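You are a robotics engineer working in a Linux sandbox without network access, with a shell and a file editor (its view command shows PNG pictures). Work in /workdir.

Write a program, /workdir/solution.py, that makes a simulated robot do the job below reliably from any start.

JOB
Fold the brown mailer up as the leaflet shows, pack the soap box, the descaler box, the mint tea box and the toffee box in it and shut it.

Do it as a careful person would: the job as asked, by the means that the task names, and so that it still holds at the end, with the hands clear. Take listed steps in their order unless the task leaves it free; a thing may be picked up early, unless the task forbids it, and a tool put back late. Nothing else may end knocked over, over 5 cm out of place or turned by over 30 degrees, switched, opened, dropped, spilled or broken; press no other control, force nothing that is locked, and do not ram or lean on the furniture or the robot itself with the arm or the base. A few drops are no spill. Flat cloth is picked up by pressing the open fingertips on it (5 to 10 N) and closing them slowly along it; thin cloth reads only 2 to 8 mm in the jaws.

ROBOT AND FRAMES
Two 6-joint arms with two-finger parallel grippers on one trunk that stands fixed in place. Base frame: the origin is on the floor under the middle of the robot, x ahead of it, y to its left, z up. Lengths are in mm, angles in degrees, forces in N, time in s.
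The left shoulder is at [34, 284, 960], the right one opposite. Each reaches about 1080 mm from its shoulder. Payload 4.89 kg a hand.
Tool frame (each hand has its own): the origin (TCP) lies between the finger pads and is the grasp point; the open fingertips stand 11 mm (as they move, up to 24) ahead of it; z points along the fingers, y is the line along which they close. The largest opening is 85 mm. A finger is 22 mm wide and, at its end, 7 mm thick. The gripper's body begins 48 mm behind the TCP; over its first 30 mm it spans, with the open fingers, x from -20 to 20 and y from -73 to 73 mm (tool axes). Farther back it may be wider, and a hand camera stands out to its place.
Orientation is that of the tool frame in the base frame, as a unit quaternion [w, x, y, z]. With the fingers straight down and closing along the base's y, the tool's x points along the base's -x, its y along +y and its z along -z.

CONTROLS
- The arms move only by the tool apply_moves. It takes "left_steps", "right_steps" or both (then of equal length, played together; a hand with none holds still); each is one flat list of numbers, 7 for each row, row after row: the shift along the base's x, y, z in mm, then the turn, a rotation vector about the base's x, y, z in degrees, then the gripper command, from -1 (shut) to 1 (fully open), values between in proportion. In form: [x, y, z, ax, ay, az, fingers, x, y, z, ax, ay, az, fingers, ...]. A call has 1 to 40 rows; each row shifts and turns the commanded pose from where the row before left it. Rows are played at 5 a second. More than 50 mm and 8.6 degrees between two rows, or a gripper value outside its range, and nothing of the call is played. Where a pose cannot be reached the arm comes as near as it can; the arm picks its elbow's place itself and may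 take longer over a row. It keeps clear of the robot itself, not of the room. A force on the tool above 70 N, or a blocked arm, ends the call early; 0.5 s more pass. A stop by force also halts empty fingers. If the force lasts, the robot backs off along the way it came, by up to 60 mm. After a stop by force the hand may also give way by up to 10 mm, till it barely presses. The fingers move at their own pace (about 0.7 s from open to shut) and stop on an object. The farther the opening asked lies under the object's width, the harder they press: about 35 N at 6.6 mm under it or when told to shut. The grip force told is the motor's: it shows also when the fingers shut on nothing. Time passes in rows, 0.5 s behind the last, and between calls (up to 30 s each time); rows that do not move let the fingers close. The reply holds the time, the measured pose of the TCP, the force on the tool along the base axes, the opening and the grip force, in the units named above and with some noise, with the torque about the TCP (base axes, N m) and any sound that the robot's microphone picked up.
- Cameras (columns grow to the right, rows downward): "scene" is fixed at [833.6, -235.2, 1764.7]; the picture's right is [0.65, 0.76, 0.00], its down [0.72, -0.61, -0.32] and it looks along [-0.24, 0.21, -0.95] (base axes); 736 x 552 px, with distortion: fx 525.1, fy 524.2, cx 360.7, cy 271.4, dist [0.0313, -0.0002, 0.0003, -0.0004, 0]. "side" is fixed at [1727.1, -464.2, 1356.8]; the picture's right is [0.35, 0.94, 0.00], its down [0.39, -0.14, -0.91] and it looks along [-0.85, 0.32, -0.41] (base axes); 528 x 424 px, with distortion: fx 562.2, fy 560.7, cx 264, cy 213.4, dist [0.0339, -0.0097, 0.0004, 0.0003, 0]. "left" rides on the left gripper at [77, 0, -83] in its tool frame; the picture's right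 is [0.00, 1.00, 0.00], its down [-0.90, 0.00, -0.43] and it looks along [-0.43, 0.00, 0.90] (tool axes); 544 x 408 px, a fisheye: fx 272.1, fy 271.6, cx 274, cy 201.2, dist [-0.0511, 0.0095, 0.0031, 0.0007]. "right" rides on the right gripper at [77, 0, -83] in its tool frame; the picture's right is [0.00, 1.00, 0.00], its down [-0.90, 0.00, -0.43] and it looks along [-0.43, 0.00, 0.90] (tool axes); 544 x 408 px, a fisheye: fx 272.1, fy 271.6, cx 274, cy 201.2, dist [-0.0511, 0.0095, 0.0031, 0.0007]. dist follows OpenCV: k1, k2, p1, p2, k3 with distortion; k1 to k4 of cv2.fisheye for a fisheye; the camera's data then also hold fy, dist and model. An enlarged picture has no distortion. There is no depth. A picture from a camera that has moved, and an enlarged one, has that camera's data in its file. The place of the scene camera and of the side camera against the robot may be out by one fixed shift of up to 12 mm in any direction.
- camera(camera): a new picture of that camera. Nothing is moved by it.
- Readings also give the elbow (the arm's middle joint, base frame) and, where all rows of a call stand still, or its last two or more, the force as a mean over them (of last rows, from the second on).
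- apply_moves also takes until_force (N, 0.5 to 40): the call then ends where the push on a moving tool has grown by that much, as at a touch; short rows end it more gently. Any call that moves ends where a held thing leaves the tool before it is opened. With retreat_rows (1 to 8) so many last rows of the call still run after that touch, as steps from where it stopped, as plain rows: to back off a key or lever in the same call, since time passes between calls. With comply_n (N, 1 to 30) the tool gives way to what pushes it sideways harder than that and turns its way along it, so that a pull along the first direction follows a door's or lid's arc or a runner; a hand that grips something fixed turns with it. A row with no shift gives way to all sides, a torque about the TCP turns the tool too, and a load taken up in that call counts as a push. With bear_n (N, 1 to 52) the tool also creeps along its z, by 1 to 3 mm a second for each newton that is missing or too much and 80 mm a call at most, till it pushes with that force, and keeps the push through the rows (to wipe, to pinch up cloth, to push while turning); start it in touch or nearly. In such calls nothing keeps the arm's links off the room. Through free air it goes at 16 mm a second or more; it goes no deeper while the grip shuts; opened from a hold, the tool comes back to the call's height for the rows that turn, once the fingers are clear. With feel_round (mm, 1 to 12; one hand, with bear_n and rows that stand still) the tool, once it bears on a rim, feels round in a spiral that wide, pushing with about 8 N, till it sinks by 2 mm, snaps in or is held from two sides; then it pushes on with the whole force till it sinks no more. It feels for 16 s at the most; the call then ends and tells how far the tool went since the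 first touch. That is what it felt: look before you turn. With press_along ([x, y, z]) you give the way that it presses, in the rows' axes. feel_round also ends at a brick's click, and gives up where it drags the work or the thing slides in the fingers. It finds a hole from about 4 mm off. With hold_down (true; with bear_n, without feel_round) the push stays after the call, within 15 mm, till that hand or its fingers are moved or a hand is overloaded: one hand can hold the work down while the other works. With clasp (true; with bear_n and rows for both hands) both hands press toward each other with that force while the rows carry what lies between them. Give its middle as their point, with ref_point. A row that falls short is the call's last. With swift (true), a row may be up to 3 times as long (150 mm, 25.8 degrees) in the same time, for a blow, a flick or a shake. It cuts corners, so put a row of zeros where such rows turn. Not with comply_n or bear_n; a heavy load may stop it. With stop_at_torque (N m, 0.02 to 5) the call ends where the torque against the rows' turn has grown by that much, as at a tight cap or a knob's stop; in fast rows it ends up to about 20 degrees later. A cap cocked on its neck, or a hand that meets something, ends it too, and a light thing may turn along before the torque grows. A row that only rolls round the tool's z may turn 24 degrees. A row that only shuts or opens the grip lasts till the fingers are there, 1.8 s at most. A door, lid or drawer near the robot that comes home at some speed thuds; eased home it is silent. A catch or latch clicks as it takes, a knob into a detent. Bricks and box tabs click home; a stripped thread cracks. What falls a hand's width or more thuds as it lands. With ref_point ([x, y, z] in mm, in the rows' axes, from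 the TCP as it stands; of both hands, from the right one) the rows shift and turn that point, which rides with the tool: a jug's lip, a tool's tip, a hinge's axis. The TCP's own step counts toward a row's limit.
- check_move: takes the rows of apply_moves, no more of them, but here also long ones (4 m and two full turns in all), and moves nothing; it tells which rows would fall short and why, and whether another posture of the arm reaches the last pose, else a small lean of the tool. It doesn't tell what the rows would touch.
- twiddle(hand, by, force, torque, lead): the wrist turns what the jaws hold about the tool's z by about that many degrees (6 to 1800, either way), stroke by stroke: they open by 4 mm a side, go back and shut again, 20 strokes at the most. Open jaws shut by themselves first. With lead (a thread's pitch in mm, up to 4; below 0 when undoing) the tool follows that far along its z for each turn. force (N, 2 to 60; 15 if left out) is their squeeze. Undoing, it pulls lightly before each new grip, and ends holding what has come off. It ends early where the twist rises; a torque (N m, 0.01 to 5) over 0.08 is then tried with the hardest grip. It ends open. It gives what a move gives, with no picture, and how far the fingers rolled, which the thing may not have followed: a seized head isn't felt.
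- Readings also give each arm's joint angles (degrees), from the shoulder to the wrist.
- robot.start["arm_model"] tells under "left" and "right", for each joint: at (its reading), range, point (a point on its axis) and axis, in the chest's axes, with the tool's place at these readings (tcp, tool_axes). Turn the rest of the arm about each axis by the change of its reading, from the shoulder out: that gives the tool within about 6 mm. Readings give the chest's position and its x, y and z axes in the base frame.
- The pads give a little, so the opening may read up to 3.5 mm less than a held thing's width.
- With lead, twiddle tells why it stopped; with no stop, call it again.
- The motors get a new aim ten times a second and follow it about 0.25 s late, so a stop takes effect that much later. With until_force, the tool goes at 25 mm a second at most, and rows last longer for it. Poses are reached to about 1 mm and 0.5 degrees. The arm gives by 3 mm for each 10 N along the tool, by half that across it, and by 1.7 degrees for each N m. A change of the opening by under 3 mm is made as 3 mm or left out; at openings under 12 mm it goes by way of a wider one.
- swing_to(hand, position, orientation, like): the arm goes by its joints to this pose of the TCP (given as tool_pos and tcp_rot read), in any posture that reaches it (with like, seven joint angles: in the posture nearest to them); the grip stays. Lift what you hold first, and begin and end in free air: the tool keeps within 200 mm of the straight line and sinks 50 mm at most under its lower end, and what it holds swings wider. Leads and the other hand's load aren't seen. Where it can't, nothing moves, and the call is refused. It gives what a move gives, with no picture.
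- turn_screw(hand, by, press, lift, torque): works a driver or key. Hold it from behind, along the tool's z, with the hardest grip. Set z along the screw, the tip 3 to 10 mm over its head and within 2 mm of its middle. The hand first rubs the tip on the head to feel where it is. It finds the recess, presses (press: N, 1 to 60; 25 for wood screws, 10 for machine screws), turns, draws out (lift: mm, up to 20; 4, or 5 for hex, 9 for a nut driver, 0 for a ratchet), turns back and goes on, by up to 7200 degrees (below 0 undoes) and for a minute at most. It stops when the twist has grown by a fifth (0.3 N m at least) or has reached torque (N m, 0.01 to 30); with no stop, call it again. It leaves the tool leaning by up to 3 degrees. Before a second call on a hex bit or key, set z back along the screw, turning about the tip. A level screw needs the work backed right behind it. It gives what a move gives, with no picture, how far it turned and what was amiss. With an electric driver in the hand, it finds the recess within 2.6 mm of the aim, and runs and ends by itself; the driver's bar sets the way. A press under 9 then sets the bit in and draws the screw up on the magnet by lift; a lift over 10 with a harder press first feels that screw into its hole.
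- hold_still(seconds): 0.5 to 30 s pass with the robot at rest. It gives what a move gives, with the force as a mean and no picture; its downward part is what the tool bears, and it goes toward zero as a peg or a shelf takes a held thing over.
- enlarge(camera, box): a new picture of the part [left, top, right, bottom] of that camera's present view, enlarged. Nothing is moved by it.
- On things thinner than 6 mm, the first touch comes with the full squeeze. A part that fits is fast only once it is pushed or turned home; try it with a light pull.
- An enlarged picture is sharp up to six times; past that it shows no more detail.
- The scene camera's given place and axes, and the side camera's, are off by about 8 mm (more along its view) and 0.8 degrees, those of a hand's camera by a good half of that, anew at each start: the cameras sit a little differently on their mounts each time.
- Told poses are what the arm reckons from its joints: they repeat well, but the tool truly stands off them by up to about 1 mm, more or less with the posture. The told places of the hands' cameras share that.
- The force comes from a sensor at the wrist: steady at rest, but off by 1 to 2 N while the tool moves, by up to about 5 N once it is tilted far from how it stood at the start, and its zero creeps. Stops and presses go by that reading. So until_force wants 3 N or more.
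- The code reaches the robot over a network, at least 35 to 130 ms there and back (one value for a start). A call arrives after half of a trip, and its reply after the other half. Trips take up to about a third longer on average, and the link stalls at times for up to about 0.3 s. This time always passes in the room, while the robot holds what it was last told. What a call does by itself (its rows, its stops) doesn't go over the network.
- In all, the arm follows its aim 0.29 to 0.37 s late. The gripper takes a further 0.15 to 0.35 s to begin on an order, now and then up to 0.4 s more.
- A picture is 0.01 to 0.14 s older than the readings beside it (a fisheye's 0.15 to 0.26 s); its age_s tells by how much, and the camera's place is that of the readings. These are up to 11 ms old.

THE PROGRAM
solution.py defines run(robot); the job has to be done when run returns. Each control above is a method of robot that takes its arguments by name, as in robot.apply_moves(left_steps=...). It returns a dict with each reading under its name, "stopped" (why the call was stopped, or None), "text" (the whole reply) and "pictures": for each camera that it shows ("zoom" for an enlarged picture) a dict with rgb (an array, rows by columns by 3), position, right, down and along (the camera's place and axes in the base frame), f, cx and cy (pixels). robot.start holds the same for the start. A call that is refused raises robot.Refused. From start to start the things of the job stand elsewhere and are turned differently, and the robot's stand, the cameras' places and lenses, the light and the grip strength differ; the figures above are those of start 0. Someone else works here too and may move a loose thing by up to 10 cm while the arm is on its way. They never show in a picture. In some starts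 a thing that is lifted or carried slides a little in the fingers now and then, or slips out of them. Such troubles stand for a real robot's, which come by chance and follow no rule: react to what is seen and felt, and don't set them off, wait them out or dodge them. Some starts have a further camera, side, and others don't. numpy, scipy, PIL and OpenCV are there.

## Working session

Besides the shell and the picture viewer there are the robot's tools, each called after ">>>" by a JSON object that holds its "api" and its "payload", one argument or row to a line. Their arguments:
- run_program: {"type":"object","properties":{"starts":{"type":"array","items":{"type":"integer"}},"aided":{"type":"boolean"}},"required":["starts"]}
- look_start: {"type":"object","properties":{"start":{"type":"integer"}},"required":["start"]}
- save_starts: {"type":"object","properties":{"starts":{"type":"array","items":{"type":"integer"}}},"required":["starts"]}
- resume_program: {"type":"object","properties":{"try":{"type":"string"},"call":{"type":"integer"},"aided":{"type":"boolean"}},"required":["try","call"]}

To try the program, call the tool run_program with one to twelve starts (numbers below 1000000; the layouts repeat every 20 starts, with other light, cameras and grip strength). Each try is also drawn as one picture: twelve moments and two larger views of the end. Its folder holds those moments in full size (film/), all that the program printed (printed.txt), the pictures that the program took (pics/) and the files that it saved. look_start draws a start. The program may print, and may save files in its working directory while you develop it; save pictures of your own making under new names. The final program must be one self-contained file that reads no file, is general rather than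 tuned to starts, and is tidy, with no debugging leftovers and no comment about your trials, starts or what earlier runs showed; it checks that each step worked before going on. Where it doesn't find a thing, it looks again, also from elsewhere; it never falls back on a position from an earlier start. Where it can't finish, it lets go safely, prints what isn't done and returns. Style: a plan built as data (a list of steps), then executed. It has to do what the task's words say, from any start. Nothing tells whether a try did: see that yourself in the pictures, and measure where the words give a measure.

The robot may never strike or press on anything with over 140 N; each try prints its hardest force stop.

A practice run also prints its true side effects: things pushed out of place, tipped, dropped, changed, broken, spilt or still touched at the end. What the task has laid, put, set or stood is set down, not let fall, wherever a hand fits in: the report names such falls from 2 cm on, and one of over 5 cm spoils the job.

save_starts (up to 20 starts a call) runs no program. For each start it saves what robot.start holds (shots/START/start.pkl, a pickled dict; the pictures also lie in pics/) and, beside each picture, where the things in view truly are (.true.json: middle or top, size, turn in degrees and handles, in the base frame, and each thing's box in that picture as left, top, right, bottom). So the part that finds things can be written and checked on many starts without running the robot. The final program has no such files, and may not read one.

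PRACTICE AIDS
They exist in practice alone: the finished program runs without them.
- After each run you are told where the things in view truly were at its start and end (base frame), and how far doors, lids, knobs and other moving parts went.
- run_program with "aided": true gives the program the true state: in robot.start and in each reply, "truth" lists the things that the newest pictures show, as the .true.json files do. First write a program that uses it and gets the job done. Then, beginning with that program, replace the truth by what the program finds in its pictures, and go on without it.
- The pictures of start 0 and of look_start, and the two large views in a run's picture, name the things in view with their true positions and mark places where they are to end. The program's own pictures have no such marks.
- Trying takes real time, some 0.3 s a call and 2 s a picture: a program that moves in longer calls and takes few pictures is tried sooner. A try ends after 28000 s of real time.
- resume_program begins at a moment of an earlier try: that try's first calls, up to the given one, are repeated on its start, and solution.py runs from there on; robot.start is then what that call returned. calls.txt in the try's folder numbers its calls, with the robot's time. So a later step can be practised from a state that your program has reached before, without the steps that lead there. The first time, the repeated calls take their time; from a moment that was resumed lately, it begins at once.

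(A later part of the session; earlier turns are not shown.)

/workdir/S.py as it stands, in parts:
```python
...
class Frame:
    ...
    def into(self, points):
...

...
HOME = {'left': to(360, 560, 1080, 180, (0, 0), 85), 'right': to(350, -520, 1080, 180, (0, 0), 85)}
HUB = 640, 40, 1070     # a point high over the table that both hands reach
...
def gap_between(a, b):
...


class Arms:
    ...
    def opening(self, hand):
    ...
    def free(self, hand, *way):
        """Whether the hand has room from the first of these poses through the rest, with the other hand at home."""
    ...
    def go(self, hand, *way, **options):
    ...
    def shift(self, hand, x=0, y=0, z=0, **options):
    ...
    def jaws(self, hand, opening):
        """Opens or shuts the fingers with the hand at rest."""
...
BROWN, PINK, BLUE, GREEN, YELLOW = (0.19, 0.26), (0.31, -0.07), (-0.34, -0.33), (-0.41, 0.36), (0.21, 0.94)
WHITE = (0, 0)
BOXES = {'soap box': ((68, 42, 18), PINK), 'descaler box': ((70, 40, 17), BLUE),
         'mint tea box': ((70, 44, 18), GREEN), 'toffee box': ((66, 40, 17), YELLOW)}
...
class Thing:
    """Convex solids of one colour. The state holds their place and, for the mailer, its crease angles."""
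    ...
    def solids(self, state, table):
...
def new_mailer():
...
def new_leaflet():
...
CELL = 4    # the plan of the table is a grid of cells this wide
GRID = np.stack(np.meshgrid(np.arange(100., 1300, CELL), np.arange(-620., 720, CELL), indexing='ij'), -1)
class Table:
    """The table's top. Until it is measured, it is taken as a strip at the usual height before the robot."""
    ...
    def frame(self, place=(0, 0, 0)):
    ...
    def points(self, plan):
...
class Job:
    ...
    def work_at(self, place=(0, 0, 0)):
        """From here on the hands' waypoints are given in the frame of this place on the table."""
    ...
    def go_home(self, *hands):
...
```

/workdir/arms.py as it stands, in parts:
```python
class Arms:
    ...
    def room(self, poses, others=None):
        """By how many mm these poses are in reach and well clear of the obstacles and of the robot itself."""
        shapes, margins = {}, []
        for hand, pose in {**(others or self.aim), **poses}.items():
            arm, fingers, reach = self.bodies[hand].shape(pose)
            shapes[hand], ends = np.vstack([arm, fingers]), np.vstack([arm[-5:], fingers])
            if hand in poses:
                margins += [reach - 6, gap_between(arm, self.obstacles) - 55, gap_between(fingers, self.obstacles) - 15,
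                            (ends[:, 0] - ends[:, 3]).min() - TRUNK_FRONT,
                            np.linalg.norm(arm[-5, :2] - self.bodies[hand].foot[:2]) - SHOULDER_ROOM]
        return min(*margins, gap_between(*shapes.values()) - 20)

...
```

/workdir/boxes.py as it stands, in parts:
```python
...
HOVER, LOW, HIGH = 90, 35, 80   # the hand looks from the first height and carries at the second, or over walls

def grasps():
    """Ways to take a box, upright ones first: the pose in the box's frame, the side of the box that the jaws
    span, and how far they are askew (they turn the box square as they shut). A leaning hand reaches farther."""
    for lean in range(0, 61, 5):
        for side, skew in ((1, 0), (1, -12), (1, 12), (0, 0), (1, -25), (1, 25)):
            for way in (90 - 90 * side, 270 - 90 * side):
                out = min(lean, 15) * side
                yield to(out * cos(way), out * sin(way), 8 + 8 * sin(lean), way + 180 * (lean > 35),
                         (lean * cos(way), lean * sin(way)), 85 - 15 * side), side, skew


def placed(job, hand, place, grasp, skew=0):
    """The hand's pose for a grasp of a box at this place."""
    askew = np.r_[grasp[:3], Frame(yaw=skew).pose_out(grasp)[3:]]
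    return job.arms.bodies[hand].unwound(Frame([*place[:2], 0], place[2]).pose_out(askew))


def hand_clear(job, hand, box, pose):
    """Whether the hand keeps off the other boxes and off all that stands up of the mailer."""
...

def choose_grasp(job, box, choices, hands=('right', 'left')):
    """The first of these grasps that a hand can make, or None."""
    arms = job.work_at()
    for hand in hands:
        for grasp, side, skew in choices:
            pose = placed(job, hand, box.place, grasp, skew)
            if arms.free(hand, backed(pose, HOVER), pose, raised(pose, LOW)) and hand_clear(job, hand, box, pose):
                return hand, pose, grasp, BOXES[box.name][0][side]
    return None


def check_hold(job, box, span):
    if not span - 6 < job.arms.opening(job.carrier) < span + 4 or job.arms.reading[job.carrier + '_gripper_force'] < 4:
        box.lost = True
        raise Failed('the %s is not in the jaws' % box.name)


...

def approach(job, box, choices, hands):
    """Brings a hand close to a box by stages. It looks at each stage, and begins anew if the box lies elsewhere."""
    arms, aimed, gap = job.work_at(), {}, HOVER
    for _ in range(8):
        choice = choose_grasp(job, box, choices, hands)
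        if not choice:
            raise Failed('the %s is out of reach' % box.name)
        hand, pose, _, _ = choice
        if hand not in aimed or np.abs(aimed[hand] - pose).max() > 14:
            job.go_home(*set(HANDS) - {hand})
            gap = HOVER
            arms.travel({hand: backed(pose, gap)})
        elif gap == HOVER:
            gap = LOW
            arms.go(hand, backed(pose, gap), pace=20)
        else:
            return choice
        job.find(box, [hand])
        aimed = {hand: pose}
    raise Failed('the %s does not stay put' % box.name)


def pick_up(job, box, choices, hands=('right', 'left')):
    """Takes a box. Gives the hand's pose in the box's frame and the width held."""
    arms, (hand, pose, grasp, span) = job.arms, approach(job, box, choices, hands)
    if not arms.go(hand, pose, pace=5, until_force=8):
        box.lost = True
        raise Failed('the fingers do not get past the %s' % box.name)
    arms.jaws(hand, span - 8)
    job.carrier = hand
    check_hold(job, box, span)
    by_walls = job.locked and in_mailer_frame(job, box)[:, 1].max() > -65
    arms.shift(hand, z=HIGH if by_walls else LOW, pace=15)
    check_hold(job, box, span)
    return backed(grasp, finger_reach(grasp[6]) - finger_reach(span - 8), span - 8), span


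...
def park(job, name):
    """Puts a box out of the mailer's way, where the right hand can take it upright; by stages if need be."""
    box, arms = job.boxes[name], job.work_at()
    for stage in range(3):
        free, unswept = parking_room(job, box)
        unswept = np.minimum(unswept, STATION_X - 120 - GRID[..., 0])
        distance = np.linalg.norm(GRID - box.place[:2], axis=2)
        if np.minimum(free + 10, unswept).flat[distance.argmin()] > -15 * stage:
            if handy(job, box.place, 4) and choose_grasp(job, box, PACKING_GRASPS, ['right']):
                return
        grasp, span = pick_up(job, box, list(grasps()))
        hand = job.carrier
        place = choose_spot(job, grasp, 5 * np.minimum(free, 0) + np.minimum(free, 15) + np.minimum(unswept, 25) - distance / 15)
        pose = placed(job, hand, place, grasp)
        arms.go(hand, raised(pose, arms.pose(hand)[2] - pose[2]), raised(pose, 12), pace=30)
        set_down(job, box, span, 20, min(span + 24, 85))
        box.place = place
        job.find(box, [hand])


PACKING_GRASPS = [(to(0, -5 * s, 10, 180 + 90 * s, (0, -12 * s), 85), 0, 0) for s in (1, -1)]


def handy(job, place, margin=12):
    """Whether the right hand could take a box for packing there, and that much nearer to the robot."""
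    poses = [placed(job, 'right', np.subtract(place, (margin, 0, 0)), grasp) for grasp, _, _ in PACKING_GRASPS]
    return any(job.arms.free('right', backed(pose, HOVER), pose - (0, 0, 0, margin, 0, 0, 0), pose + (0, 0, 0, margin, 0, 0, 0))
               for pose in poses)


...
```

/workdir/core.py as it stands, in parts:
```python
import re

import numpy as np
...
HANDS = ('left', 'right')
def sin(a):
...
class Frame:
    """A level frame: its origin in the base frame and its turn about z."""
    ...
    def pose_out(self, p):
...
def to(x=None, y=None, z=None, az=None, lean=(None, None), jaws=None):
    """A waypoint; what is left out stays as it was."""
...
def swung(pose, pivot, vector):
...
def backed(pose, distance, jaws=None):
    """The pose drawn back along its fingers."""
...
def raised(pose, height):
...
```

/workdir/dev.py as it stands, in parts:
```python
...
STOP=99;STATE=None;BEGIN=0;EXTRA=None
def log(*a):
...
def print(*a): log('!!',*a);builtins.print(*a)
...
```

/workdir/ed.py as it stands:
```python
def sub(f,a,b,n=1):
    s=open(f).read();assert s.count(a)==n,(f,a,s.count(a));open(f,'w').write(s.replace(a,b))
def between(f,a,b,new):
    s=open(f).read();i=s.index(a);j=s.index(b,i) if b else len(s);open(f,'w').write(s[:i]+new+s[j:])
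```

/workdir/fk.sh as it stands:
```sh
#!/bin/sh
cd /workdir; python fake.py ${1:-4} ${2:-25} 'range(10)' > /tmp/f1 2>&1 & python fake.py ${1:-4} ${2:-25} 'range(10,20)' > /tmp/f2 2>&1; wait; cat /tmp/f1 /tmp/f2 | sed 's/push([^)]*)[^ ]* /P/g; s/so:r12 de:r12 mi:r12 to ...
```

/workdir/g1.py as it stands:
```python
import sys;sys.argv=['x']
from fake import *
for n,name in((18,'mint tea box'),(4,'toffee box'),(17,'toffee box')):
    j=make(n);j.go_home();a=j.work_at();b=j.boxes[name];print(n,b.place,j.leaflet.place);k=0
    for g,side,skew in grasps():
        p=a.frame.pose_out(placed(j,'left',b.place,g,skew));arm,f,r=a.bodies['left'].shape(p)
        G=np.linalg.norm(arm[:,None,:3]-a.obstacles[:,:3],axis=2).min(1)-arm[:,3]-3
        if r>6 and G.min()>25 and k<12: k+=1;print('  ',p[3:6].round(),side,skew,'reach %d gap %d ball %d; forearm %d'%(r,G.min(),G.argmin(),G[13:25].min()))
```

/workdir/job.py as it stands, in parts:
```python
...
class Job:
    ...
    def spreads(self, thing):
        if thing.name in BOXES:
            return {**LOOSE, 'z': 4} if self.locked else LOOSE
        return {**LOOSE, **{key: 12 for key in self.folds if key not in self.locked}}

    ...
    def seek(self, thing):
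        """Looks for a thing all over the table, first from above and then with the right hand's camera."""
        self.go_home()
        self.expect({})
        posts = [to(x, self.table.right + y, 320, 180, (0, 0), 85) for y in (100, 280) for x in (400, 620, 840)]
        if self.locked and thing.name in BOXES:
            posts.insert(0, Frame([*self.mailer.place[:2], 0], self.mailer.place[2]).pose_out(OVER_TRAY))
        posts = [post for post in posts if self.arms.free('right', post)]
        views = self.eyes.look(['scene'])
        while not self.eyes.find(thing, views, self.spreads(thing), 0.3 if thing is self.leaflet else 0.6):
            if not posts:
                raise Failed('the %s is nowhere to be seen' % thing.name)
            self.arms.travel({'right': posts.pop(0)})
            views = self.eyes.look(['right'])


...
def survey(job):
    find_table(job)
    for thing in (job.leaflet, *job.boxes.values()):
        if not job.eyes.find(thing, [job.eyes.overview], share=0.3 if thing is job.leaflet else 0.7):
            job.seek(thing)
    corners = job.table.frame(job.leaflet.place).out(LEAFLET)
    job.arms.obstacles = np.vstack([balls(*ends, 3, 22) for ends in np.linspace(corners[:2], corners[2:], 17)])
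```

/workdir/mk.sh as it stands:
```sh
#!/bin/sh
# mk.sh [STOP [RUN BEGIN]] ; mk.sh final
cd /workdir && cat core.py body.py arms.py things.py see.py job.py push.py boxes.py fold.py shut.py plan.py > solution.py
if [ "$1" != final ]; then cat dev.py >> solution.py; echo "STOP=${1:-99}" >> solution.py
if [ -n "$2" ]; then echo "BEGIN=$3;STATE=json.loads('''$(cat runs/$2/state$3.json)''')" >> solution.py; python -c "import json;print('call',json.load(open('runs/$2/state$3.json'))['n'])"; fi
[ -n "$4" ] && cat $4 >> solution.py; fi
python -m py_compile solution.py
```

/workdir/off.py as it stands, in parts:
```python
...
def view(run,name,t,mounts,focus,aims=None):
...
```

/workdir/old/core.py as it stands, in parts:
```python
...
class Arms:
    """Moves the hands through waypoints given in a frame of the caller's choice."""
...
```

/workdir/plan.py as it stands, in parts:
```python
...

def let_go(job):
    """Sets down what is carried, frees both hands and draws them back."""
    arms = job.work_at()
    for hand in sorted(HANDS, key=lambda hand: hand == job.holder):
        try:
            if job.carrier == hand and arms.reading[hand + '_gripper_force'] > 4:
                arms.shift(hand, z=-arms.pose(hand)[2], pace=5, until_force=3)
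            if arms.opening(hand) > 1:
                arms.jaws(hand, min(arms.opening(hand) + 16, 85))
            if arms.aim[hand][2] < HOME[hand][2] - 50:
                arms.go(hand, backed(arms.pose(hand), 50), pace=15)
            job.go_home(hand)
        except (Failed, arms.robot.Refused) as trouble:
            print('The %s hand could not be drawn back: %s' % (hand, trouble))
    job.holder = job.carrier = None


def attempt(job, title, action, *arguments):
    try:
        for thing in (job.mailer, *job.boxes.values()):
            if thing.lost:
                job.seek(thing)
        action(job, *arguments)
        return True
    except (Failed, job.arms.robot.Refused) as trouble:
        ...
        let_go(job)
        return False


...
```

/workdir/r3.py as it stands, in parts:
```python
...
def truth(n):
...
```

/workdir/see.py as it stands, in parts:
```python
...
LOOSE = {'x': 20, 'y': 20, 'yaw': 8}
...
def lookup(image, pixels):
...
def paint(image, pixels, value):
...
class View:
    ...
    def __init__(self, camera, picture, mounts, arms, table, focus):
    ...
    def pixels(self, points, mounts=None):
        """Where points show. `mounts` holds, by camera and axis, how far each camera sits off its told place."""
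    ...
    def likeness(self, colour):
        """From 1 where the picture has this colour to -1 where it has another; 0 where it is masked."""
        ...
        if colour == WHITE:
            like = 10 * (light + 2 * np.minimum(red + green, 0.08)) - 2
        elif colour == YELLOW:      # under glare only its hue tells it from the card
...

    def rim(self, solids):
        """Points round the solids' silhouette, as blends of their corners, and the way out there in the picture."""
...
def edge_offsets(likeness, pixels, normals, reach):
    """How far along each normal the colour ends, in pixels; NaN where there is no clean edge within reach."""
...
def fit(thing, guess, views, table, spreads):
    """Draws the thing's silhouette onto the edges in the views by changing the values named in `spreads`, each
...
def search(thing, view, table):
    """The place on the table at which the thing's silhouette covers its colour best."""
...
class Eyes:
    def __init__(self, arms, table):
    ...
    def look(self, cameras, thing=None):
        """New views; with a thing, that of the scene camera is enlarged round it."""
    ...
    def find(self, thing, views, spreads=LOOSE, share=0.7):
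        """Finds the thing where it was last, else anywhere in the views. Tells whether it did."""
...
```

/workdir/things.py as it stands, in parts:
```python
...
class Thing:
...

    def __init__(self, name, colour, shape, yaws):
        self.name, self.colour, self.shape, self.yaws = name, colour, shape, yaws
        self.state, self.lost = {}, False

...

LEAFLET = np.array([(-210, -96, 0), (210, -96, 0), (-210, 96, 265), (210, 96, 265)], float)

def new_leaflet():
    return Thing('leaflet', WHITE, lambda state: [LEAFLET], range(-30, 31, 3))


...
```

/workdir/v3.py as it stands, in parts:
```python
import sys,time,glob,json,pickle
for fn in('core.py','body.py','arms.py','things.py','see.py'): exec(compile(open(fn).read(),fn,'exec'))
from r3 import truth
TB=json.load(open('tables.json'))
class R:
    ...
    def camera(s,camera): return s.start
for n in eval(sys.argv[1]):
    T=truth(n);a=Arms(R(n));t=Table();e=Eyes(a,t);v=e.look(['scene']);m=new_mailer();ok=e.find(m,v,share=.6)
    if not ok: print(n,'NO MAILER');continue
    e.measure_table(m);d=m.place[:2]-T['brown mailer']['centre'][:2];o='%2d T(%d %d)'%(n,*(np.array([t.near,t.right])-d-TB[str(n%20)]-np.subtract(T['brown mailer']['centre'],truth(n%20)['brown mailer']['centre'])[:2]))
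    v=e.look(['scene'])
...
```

View /workdir/mine/m.png

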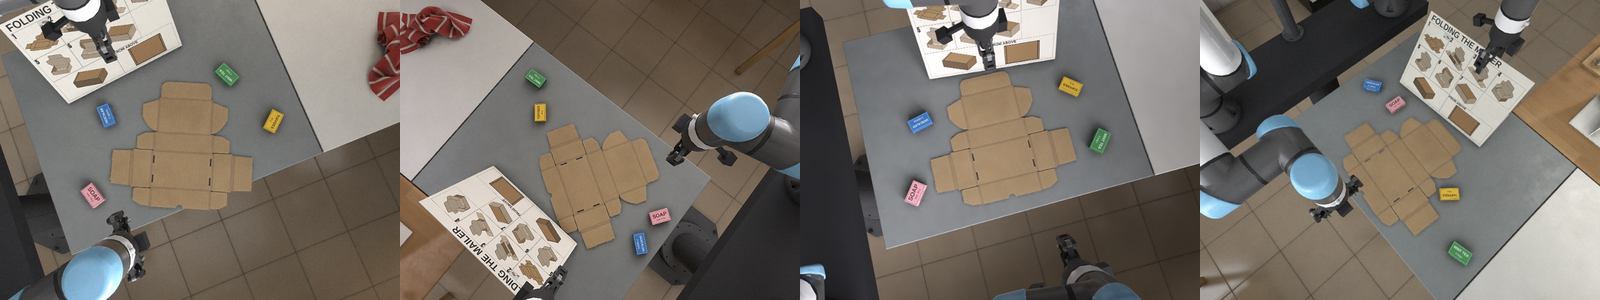

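```bash
cd /workdir && python - <<'EOF'
from ed import *
between('boxes.py',"def grasps","def placed",'''def grasps():
    """Ways to take a box, upright ones first: the pose in the box's frame, the side of the box that the jaws
    span, and how far they are askew (they turn the box square as they shut). A leaning hand reaches farther."""
    for cant, lean in itertools.product((0, -12, 12), range(0, 61, 5)):
        for side, skew in ((1, 0), (1, -12), (1, 12), (0, 0), (1, -25), (1, 25)):
            for way in (90 - 90 * side, 270 - 90 * side):
                grasp = to(min(lean, 15) * side, 0, 8 + 8 * sin(lean) + abs(cant) / 3, 180 * (lean > 35), (lean, 0), 85 - 15 * side)
                yield Frame(yaw=way).pose_out(swung(grasp, grasp[:3], [cant, 0, 0])), side, skew


''')
sub('core.py',"import re\n","import itertools\nimport re\n")
EOF
sed -i 's/G.min()>25 and k<12/G.min()>35 and k<12/; s/,(4,.toffee box.),(17,.toffee box.))/,)/' g1.py; python g1.py
```

```text
18 [1025.  155.  -50.] [619. 365.   6.]
   [155. -18.   8.] 1 25 reach 19 gap 36 ball 25; forearm 41
   [128. -19.   4.] 1 0 reach 17 gap 46 ball 9; forearm 47
   [116. -17.   8.] 1 -12 reach 16 gap 39 ball 9; forearm 40
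   [140. -19.   0.] 1 12 reach 14 gap 49 ball 9; forearm 49
   [153. -19.  -4.] 1 25 reach 7 gap 44 ball 9; forearm 45
   [140. -23.   3.] 1 12 reach 31 gap 44 ball 25; forearm 60
   [153. -23.  -2.] 1 25 reach 26 gap 61 ball 25; forearm 64
   [152. -28.   0.] 1 25 reach 42 gap 43 ball 25; forearm 60
   [222. -23.  -4.] 0 0 reach 7 gap 43 ball 9; forearm 44
   [223. -26.  -8.] 0 0 reach 14 gap 57 ball 9; forearm 58
   [223. -30. -11.] 0 0 reach 19 gap 66 ball 9; forearm 67
   [224. -34. -15.] 0 0 reach 23 gap 71 ball 9; forearm 72
```

```bash
cd /workdir && python - <<'EOF'
from ed import *
between('boxes.py',"def grasps","def placed",'''def grasps():
    """Ways to take a box, the plainest first: the hand, its pose in the box's frame, the side of the box that the jaws
    span, and how far they are askew (they turn the box square as they shut). A leaning hand reaches farther."""
    holds = (1, 0), (1, -12), (1, 12), (0, 0), (1, -25), (1, 25)
    for cant, hand, lean, (side, skew), way in product((0, -12, 12), HANDS[::-1], range(0, 61, 5), holds, (90, 270)):
        if side or not cant:
            height = 8 + 8 * sin(lean) + abs(cant) / 3
            grasp = to(min(lean, 15) * side, 0, height, 180 * (lean > 35), (lean, 0), 85 - 15 * side)
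            yield hand, Frame(yaw=way - 90 * side).pose_out(swung(grasp, grasp[:3], [cant, 0, 0])), side, skew


FETCHING = list(grasps())
PACKING = [('right', to(0, -5 * s, 10, 180 + 90 * s, (0, -12 * s), 85), 0, 0) for s in (1, -1)]


''')
sub('core.py',"import itertools\nimport re\n","import re\nfrom itertools import product\n")
between('boxes.py',"def choose_grasp","def check_hold",'''def choose_grasp(job, box, choices):
    """The first of these grasps that can be made, or None."""
    arms = job.work_at()
    for hand, grasp, side, skew in choices:
        pose = placed(job, hand, box.place, grasp, skew)
        if arms.free(hand, backed(pose, HOVER), pose, raised(pose, LOW)) and hand_clear(job, hand, box, pose):
            return hand, pose, grasp, BOXES[box.name][0][side]
    return None


''')
sub('boxes.py',"def approach(job, box, choices, hands):","def approach(job, box, choices):")
sub('boxes.py',"choose_grasp(job, box, choices, hands)","choose_grasp(job, box, choices)")
sub('boxes.py',"def pick_up(job, box, choices, hands=('right', 'left')):","def pick_up(job, box, choices):")
sub('boxes.py',"approach(job, box, choices, hands)","approach(job, box, choices)")
sub('boxes.py',"list(grasps()))\n        hand","FETCHING)\n        hand")
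sub('boxes.py',"PACKING_GRASPS = [(to(0, -5 * s, 10, 180 + 90 * s, (0, -12 * s), 85), 0, 0) for s in (1, -1)]\n\n\n","")
sub('boxes.py',"PACKING_GRASPS, ['right']","PACKING",3)
sub('boxes.py',"for grasp, _, _ in PACKING_GRASPS","for _, grasp, _, _ in PACKING")
EOF
cat > v4.py <<'EOF'
exec(open('v3.py').read().split('for n in eval')[0]);ims=[]
for n in eval(sys.argv[1]):
    T=truth(n);a=Arms(R(n));t=Table();e=Eyes(a,t)
    th=new_mailer() if n==102 else new_leaflet()
    if n!=102: t.near,t.right=TB[str(n%20)];t.far,t.left,t.measured=t.near+860,t.right+700,True
    v=e.look(['scene'])[0];q=T[th.name.replace('mailer','brown mailer')];g=search(th,v,t);th.place=np.r_[q['centre'][:2],q['yaw']];print(n,g,th.place)
    val,m,tot=fit(th,{**e.mounts,**th.state},[v],t,LOOSE);print(m,tot,val);th.state.update(val)
    L=v.likeness(th.colour);I=cv2.cvtColor(np.uint8(L*127+127),cv2.COLOR_GRAY2BGR);so=th.solids(th.state,t);b,nn=v.rim(so);p=v.pixels(b@np.vstack(so))
    for q,o in zip(p,edge_offsets(L,p,nn,5)): cv2.circle(I,tuple(np.int32(q).tolist()),1,(0,255,0) if abs(o)<2 else (0,0,255),-1)
    ims.append(I)
cv2.imwrite('mine/m.png',np.vstack([np.hstack(ims[:2]),np.hstack(ims[2:])]))
EOF
python v4.py '(102,111,116,103)'
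```

```text
102 {'x': np.float64(692.0), 'y': np.float64(-80.0), 'yaw': -25} [677. -83. -25.]
204 406 {'x': np.float64(689.2208074853277), 'y': np.float64(-76.8767330448808), 'yaw': np.float64(-25.122905145020322)}
111 {'x': np.float64(780.0), 'y': np.float64(384.0), 'yaw': -6} [769. 327.  -3.]
147 291 {'x': np.float64(770.1059781995116), 'y': np.float64(342.8069351620603), 'yaw': np.float64(-3.3034783530538347)}
116 {'x': np.float64(644.0), 'y': np.float64(-88.0), 'yaw': -3} [682. 318.  -6.]
126 175 {'x': np.float64(694.1525708493385), 'y': np.float64(336.3334810366655), 'yaw': np.float64(-5.70704367318236)}
103 {'x': np.float64(640.0), 'y': np.float64(284.0), 'yaw': 9} [631. 262.   9.]
96 197 {'x': np.float64(642.1088847656753), 'y': np.float64(279.823088389133), 'yaw': np.float64(4.306549673425617)}
```

View /workdir/mine/m.png

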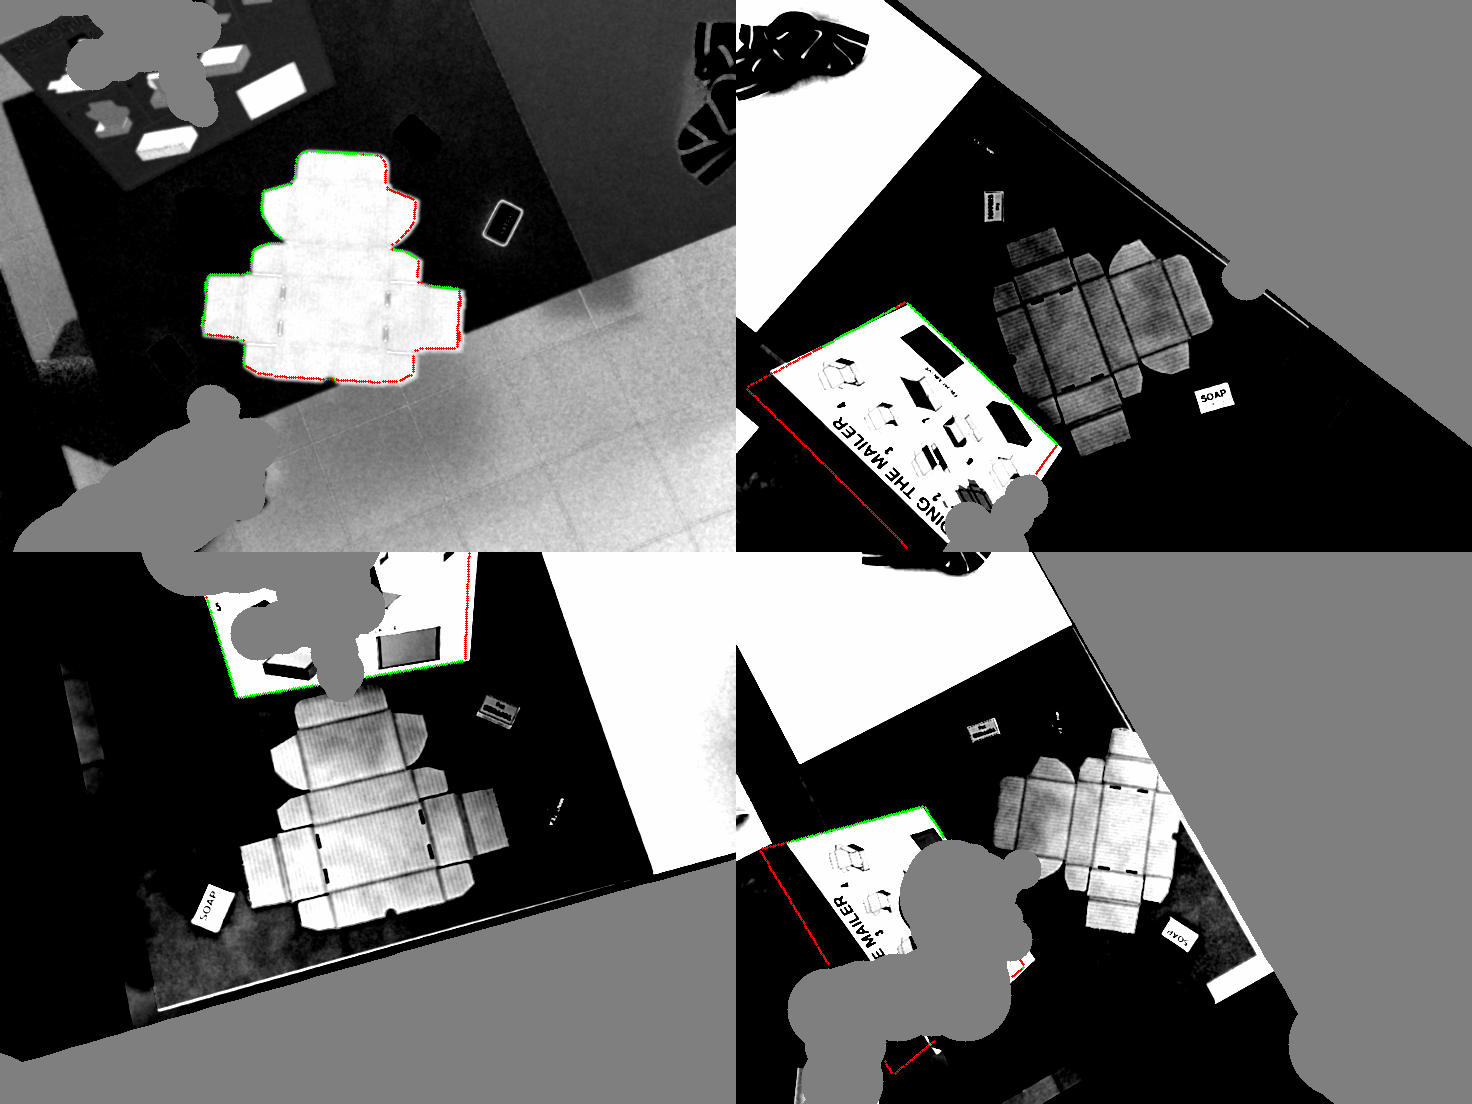

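```bash
cd /workdir; python - <<'EOF'
from ed import *
sub('see.py',"like = 10 * (light + 2 * np.minimum(red + green, 0.08)) - 2","like = np.minimum(10 * (light + 2 * np.minimum(red + green, 0.08)) - 2, 0.4 - 2 * self.likeness(BROWN))")
sub('job.py',"""        return {**LOOSE, **{key: 12 for key in self.folds""","""        if not self.table.measured:     # the scene camera's height is not yet known
            return {**LOOSE, ('scene', 2): 12}
        return {**LOOSE, **{key: 12 for key in self.folds""")
sub('v3.py',"ok=e.find(m,v,share=.6)","ok=e.find(m,v,{**LOOSE,('scene',2):12},share=.6)")
EOF
cat > v5.py <<'EOF'
exec(open('v3.py').read().split('for n in eval')[0])
for n in [*range(20),*range(100,120)]:
    T=truth(n);a=Arms(R(n));t=Table();e=Eyes(a,t);t.near,t.right=TB[str(n%20)];t.far,t.left,t.measured=t.near+860,t.right+700,True
    v=e.look(['scene']);m=new_mailer();q=T['brown mailer'];m.place=np.r_[q['centre'][:2],q['yaw']]
    e.find(m,v,{('scene',i):(12 if i<3 else .8) for i in range(6)},.3)
    th=Thing('l',WHITE,lambda s:[np.array([(-210,-96,0),(210,-96,0),(-210,s['top'],265),(210,s['top'],265)])],[]);q=T['leaflet'];th.place=np.r_[q['centre'][:2],q['yaw']]
    val,mt,tot=fit(th,{**e.mounts,**th.state,'top':50},v,t,{**LOOSE,'top':40});print(n,'%.0f'%val['top'],'%.2f'%(mt/tot),(np.array([val[k] for k in LOOSE])-th.place).round(),q['size'][1:],end=' | ')
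EOF
python v5.py
```

```text
0 51 1.00 [-3.  1.  0.] [193.0, 265.0] | 1 23 0.56 [ 6.  1. -1.] [193.0, 265.0] | 2 51 0.97 [-3. -1.  1.] [193.0, 265.0] | 3 40 1.00 [ 1. -1. -0.] [193.0, 265.0] | 4 50 1.00 [-1. -0.  0.] [193.0, 265.0] | 5 49 0.68 [-2.  2.  1.] [193.0, 265.0] | 6 52 1.00 [-0.  0. -0.] [193.0, 265.0] | 7 51 0.90 [-1.  0.  0.] [193.0, 265.0] | 8 53 1.00 [-2. -1.  0.] [193.0, 265.0] | 9 50 1.00 [-1.  1.  0.] [193.0, 265.0] | 10 51 1.00 [-1.  1.  0.] [193.0, 265.0] | 11 51 1.00 [-2.  0. -0.] [193.0, 265.0] | 12 53 0.96 [ 3. -0. -0.] [193.0, 265.0] | 13 47 1.00 [3. 2. 0.] [193.0, 265.0] | 14 52 1.00 [-2. -1.  0.] [193.0, 265.0] | 15 40 0.94 [-2. -0.  1.] [193.0, 265.0] | 16 51 0.98 [ 1. -0.  0.] [193.0, 265.0] | 17 47 0.99 [ 4. -2. -0.] [193.0, 265.0] | 18 43 1.00 [ 3.  1. -0.] [193.0, 265.0] | 19 51 1.00 [-2.  0.  0.] [193.0, 265.0] | 100 52 1.00 [-4.  0.  0.] [193.0, 265.0] | 101 49 0.89 [ 3.  1. -1.] [193.0, 265.0] | 102 46 0.96 [-2. -1.  1.] [193.0, 265.0] | 103 54 0.95 [ 2. -1. -0.] [193.0, 265.0] | 104 53 0.83 [-1.  1.  0.] [193.0, 265.0] | 105 41 0.99 [-3.  0.  1.] [193.0, 265.0] | 106 45 1.00 [-0.  1. -1.] [193.0, 265.0] | 107 25 0.74 [ 0. -0.  0.] [193.0, 265.0] | 108 55 1.00 [-2. -1.  0.] [193.0, 265.0] | 109 51 1.00 [-3.  1.  0.] [193.0, 265.0] | 110 52 0.88 [-1.  1.  0.] [193.0, 265.0] | 111 55 1.00 [-3. -1. -0.] [193.0, 265.0] | 112 44 1.00 [ 4. -1. -0.] [193.0, 265.0] | 113 51 0.98 [ 3.  0. -0.] [193.0, 265.0] | 114 49 0.98 [-0.  1.  0.] [193.0, 265.0] | 115 51 1.00 [-2.  1.  1.] [193.0, 265.0] | 116 49 1.00 [ 2. -2.  0.] [193.0, 265.0] | 117 50 0.98 [ 2. -1. -1.] [193.0, 265.0] | 118 52 1.00 [ 2. -0. -0.] [193.0, 265.0] | 119 53 1.00 [-1. -3.  0.] [193.0, 265.0] | 
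```

```bash
cd /workdir && python - <<'EOF'
from ed import *
sub('things.py',"(-210, 96, 265), (210, 96, 265)","(-210, 52, 265), (210, 52, 265)")
sub('arms.py',"gap_between(arm, self.obstacles) - 55, gap_between(fingers, self.obstacles) - 15,","gap_between(shapes[hand], self.obstacles) - 20,")
sub('job.py',"self.spreads(thing), 0.3 if thing is self.leaflet else 0.6)","self.spreads(thing), 0.6)")
sub('job.py',"[job.eyes.overview], share=0.3 if thing is job.leaflet else 0.7)","[job.eyes.overview], share=0.45 if thing is job.leaflet else 0.7)")
EOF
python v3.py 'range(20)' > /tmp/a & python v3.py 'range(100,120)' >/tmp/b; wait; cat /tmp/a /tmp/b | grep ') .*(\|NO'; sed -i 's/G.min()>35/G.min()>12/' g1.py; python g1.py; ./fk.sh
```

```text
 1 T(-1 0) le(-4 -3 0)0.63 hidden
 5 T(0 0) le(1 0 0)0.68 hidden
 7 T(-7 -2) so(94 387 22)0.31 hidden
11 T(0 0) le(11 75 0)0.30
12 T(5 3) le(5 19 22)0.11
100 T(2 4) le(-12 61 9)0.20
103 T(3 1) le(18 57 1)0.40 hidden
104 T(4 -1) le(450 -155 2)0.29
107 T(-9 -5) le(-5 77 0)0.43
111 T(4 4) le(23 54 0)0.37
113 T(0 1) le(5 75 0)0.50
119 T(-2 2) le(-6 -1 0)0.55 hidden
18 [1025.  155.  -50.] [619. 365.   6.]
0 658s cpu13 mi:r15 to:r0 PP  [8:-10]
1 719s cpu17 so:r0 de:r0 mi:r20 to:r15 PPP  [8:-10]
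2 663s cpu12 de:r0 mi:r35 to:r25 PP  [8:-10]
3 659s cpu14 mi:r0 to:r15 PP  [8:-10]
4 706s cpu15 so:r0 de:r0 mi:r15 to:l10 PP  [8:-10]
5 686s cpu13 so:r0 de:r0 mi:r15 to:r20 PP  [8:-10]
6 734s cpu17 so:r0 de:r0 mi:r45 to:r30 PPPPPso:r12 de:r12 mi:r12  [8:-10]
7 703s cpu15 de:r0 mi:r15 to:r15 PPPP  [8:-10]
8 672s cpu12 de:r0 mi:r5 to:r20 PP  [8:-10]
9 671s cpu15 so:r0 mi:r20 to:r35 PP  [8:-10]
10 671s cpu16 de:r0 mi:r15 to:r50 PP  [8:-10]
11 737s cpu17 mi:r30 to:r20 PPPPPPPPso:r12 de:r12  [8:-10]
12 635s cpu18 mi:r10 to:r23 P  [8:-10]
13 662s cpu16 so:r0 mi:r50 to:r15 PP  [8:-10]
14 674s cpu13 de:r0 mi:r15 to:r15 PP  [8:-10]
15 652s cpu12 mi:r10 to:r15 PP  [8:-10]
16 669s cpu16 so:r0 mi:r5 to:r20 PP  [8:-10]
17 728s cpu19 so:r0 mi:r5 to:l5 PPPP  [7:-5] [8:-10]
18 690s cpu25 de:r0 mi:l23 to:r5 PP  [8:-10]
19 658s cpu12 mi:r5 to:r5 PP  [8:-10]Traceback (most recent call last):
  File "/workdir/g1.py", line 5, in <module>
    for g,side,skew in grasps():
        ^^^^^^^^^^^
ValueError: too many values to unpack (expected 3)
```

```bash
cd /workdir && python - <<'EOF'
from ed import *
between('see.py',"def search","def plainness",'''def search(thing, view, table):
    """The place on the table at which the thing's silhouette covers its colour best."""
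    plan = lookup(view.likeness(thing.colour), view.pixels(table.points(GRID)))
    allowed = table.inside(GRID) > (-20 if table.measured else -200)

    def best_cover(near, yaw):
        solids = thing.solids({**thing.state, 'x': near[0], 'y': near[1], 'yaw': yaw}, table)
        shadows = [view.place[:2] + ray[:, :2] * (table.level - view.place[2]) / np.minimum(ray[:, 2:], -20) - near
                   for ray in (solid - view.place for solid in solids)]
        half = min(int(np.abs(np.vstack(shadows)).max() / CELL) + 8, 140)
        inside = np.zeros((2 * half + 1,) * 2, np.float32)
        for shadow in shadows:
            paint(inside, cv2.convexHull(np.float32(shadow[:, ::-1] / CELL + half)), 1)
        around = cv2.dilate(inside, np.ones((11, 11))) - inside
        pattern = inside / (inside.sum() + 1) - around / (around.sum() + 1)
        scores = cv2.filter2D(plan, -1, pattern, borderType=cv2.BORDER_CONSTANT)[allowed]
        return scores.max(), *GRID[allowed][scores.argmax()], yaw

    place = thing.place if thing.state else GRID[allowed].mean(0)
    for _ in range(2):      # a tall thing's silhouette depends on where it stands
        _, *place = max(best_cover(np.array(place[:2]), yaw) for yaw in thing.yaws)
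    return dict(zip(LOOSE, place))


''')
EOF
python v3.py 'range(20)' > /tmp/a & python v3.py 'range(100,120)' >/tmp/b; wait; cat /tmp/a /tmp/b | grep ') .*(\|NO'
```

```text
 1 T(-1 0) le(-4 -3 0)0.63 hidden
 5 T(0 0) le(1 0 0)0.68 hidden
 7 T(-7 -2) so(92 388 14)0.45 hidden
104 T(4 -1) le(450 -155 2)0.29
107 T(-9 -5) le(1 0 0)0.69
```

```bash
cd /workdir && python - <<'EOF'
from ed import *
sub('things.py',"""    def __init__(self, name, colour, shape, yaws):
        self.name, self.colour, self.shape, self.yaws = name, colour, shape, yaws
""","""    def __init__(self, name, colour, shape, yaws, inset=-20):
        self.name, self.colour, self.shape = name, colour, shape
        self.yaws, self.inset = yaws, inset     # how it may be turned, and how near to the table's edge it may stand
""")
sub('things.py',"range(-30, 31, 3))","range(-30, 31, 3), 100)")
sub('see.py',"(-20 if table.measured else -200)","(thing.inset if table.measured else -200)")
sub('job.py',"[job.eyes.overview], share=0.45 if thing is job.leaflet else 0.7)","[job.eyes.overview], share=0.5 if thing is job.leaflet else 0.7)")
between('plan.py',"def let_go","def attempt",'''def let_go(job):
    """Sets down what is carried, frees both hands and draws them back."""
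    def set_free(hand):
        if job.carrier == hand and arms.opening(hand) > 10 and arms.reading[hand + '_gripper_force'] > 4:
            arms.shift(hand, z=-arms.pose(hand)[2], pace=5, until_force=3)
        if arms.opening(hand) > 1:
            arms.jaws(hand, min(arms.opening(hand) + 16, 85))
        if arms.aim[hand][2] < HOME[hand][2] - 50:
            arms.go(hand, backed(arms.pose(hand), 50), pace=15)

    arms = job.work_at()
    for hand, action in product(sorted(HANDS, key=lambda hand: hand == job.holder), (set_free, job.go_home)):
        try:
            action(hand)
        except (Failed, arms.robot.Refused) as trouble:
            print('The %s hand could not be drawn back: %s' % (hand, trouble))
    job.holder = job.carrier = None


''')
EOF
python v3.py '(104,4,11)'; grep -n "SHORT\|STOP\|!!" runs/031_start21/log.txt runs/031_start24/log.txt runs/033_start24/log.txt | cut -c1-260 | head -20
```

```text
104 T(4 -1) le(2 0 0)0.82
 4 T(3 0)
11 T(0 0)
runs/031_start21/log.txt:27:  SHORT 66 right hand out of reach, approached as far as the arm can: row 1 (row 1: the arm would meet the other arm; short by 33.0 mm and 0.0 degrees)
runs/031_start21/log.txt:28:!! Trying to put the toffee box ready: a hand could not reach its place
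runs/031_start21/log.txt:29:  SHORT 69 right hand out of reach, approached as far as the arm can: row 1 (row 1: the arm would meet the other arm; short by 9.0 mm and 0.0 degrees)
runs/031_start21/log.txt:30:!! The right hand could not be drawn back: a hand could not reach its place
runs/031_start21/log.txt:32:  SHORT 70 right hand out of reach, approached as far as the arm can: row 1 (row 1: the arm would meet the other arm; short by 25.0 mm and 0.0 degrees)
runs/031_start21/log.txt:33:!! Trying to put the toffee box ready: a hand could not reach its place
runs/031_start21/log.txt:34:  SHORT 73 right hand out of reach, approached as far as the arm can: row 1 (row 1: the arm would meet the other arm; short by 13.0 mm and 0.0 degrees)
runs/031_start21/log.txt:35:!! The right hand could not be drawn back: a hand could not reach its place
runs/031_start21/log.txt:37:  SHORT 74 right hand out of reach, approached as far as the arm can: row 1 (row 1: the arm would meet the other arm; short by 24.0 mm and 0.0 degrees)
runs/031_start21/log.txt:38:!! Trying to put the toffee box ready: a hand could not reach its place
runs/031_start21/log.txt:39:  SHORT 77 right hand out of reach, approached as far as the arm can: row 1 (row 1: the arm would meet the other arm; short by 13.0 mm and 0.0 degrees)
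runs/031_start21/log.txt:40:!! The right hand could not be drawn back: a hand could not reach its place
runs/031_start21/log.txt:42:  SHORT 78 right hand out of reach, approached as far as the arm can: row 1 (row 1: the arm would meet the other arm; short by 24.0 mm and 0.0 degrees)
runs/031_start21/log.txt:43:!! Trying to put the toffee box ready: a hand could not reach its place
runs/031_start21/log.txt:44:  SHORT 81 right hand out of reach, approached as far as the arm can: row 1 (row 1: the arm would meet the other arm; short by 13.0 mm and 0.0 degrees)
runs/031_start21/log.txt:45:!! The right hand could not be drawn back: a hand could not reach its place
runs/031_start21/log.txt:46:!! Not done: put the toffee box ready; fold the front wall up; fold the back wall up; fold the left ears in; fold the right ears in; fold the right outer wall up; fold the left outer wall up; roll the left inner wall over and lock i
runs/031_start24/log.txt:27:  SHORT 66 right hand out of reach, approached as far as the arm can: row 1 (row 1: the arm would meet the other arm; short by 28.0 mm and 0.0 degrees)
runs/031_start24/log.txt:28:!! Trying to put the toffee box ready: a hand could not reach its place
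runs/031_start24/log.txt:29:  SHORT 69 right hand out of reach, approached as far as the arm can: row 1 (row 1: the arm would meet the other arm; short by 13.0 mm and 0.0 degrees)
```

```bash
cd /workdir && python - <<'EOF'
from ed import *
sub('plan.py',"""    arms = job.work_at()
    for hand, action in product(sorted(HANDS, key=lambda hand: hand == job.holder), (set_free, job.go_home)):
""","""    def draw_back(hand):
        try:
            job.go_home(hand)
        except Failed:
            arms.go(hand, to(*arms.frame.into(HUB)))
            job.go_home(hand)

    arms = job.work_at()
    for hand, action in product(sorted(HANDS, key=lambda hand: hand == job.holder), (set_free, draw_back)):
""")
EOF
cat > sm.sh <<'EOF'
#!/bin/sh
# sm.sh NNN : trouble lines of a batch
for d in /workdir/runs/$1_*; do echo "== $(basename $d) $(tail -1 $d/log.txt)"; grep '!!\|thud\|SHORT\|Traceback\|STOP' $d/log.txt | grep -v 'folded, packed\|left the tool' | cut -c1-${2:-130} | head -${3:-8}; done
EOF
chmod +x sm.sh; python fake.py 4 25 '[0]'; ./mk.sh
```

```text
0 658s cpu12 mi:r15 to:r0 push(156 71 265 130)/2 push(-156 -71 45 105)/1 so:r12 de:r12 mi:r12 to:r12  [8:-10]
```

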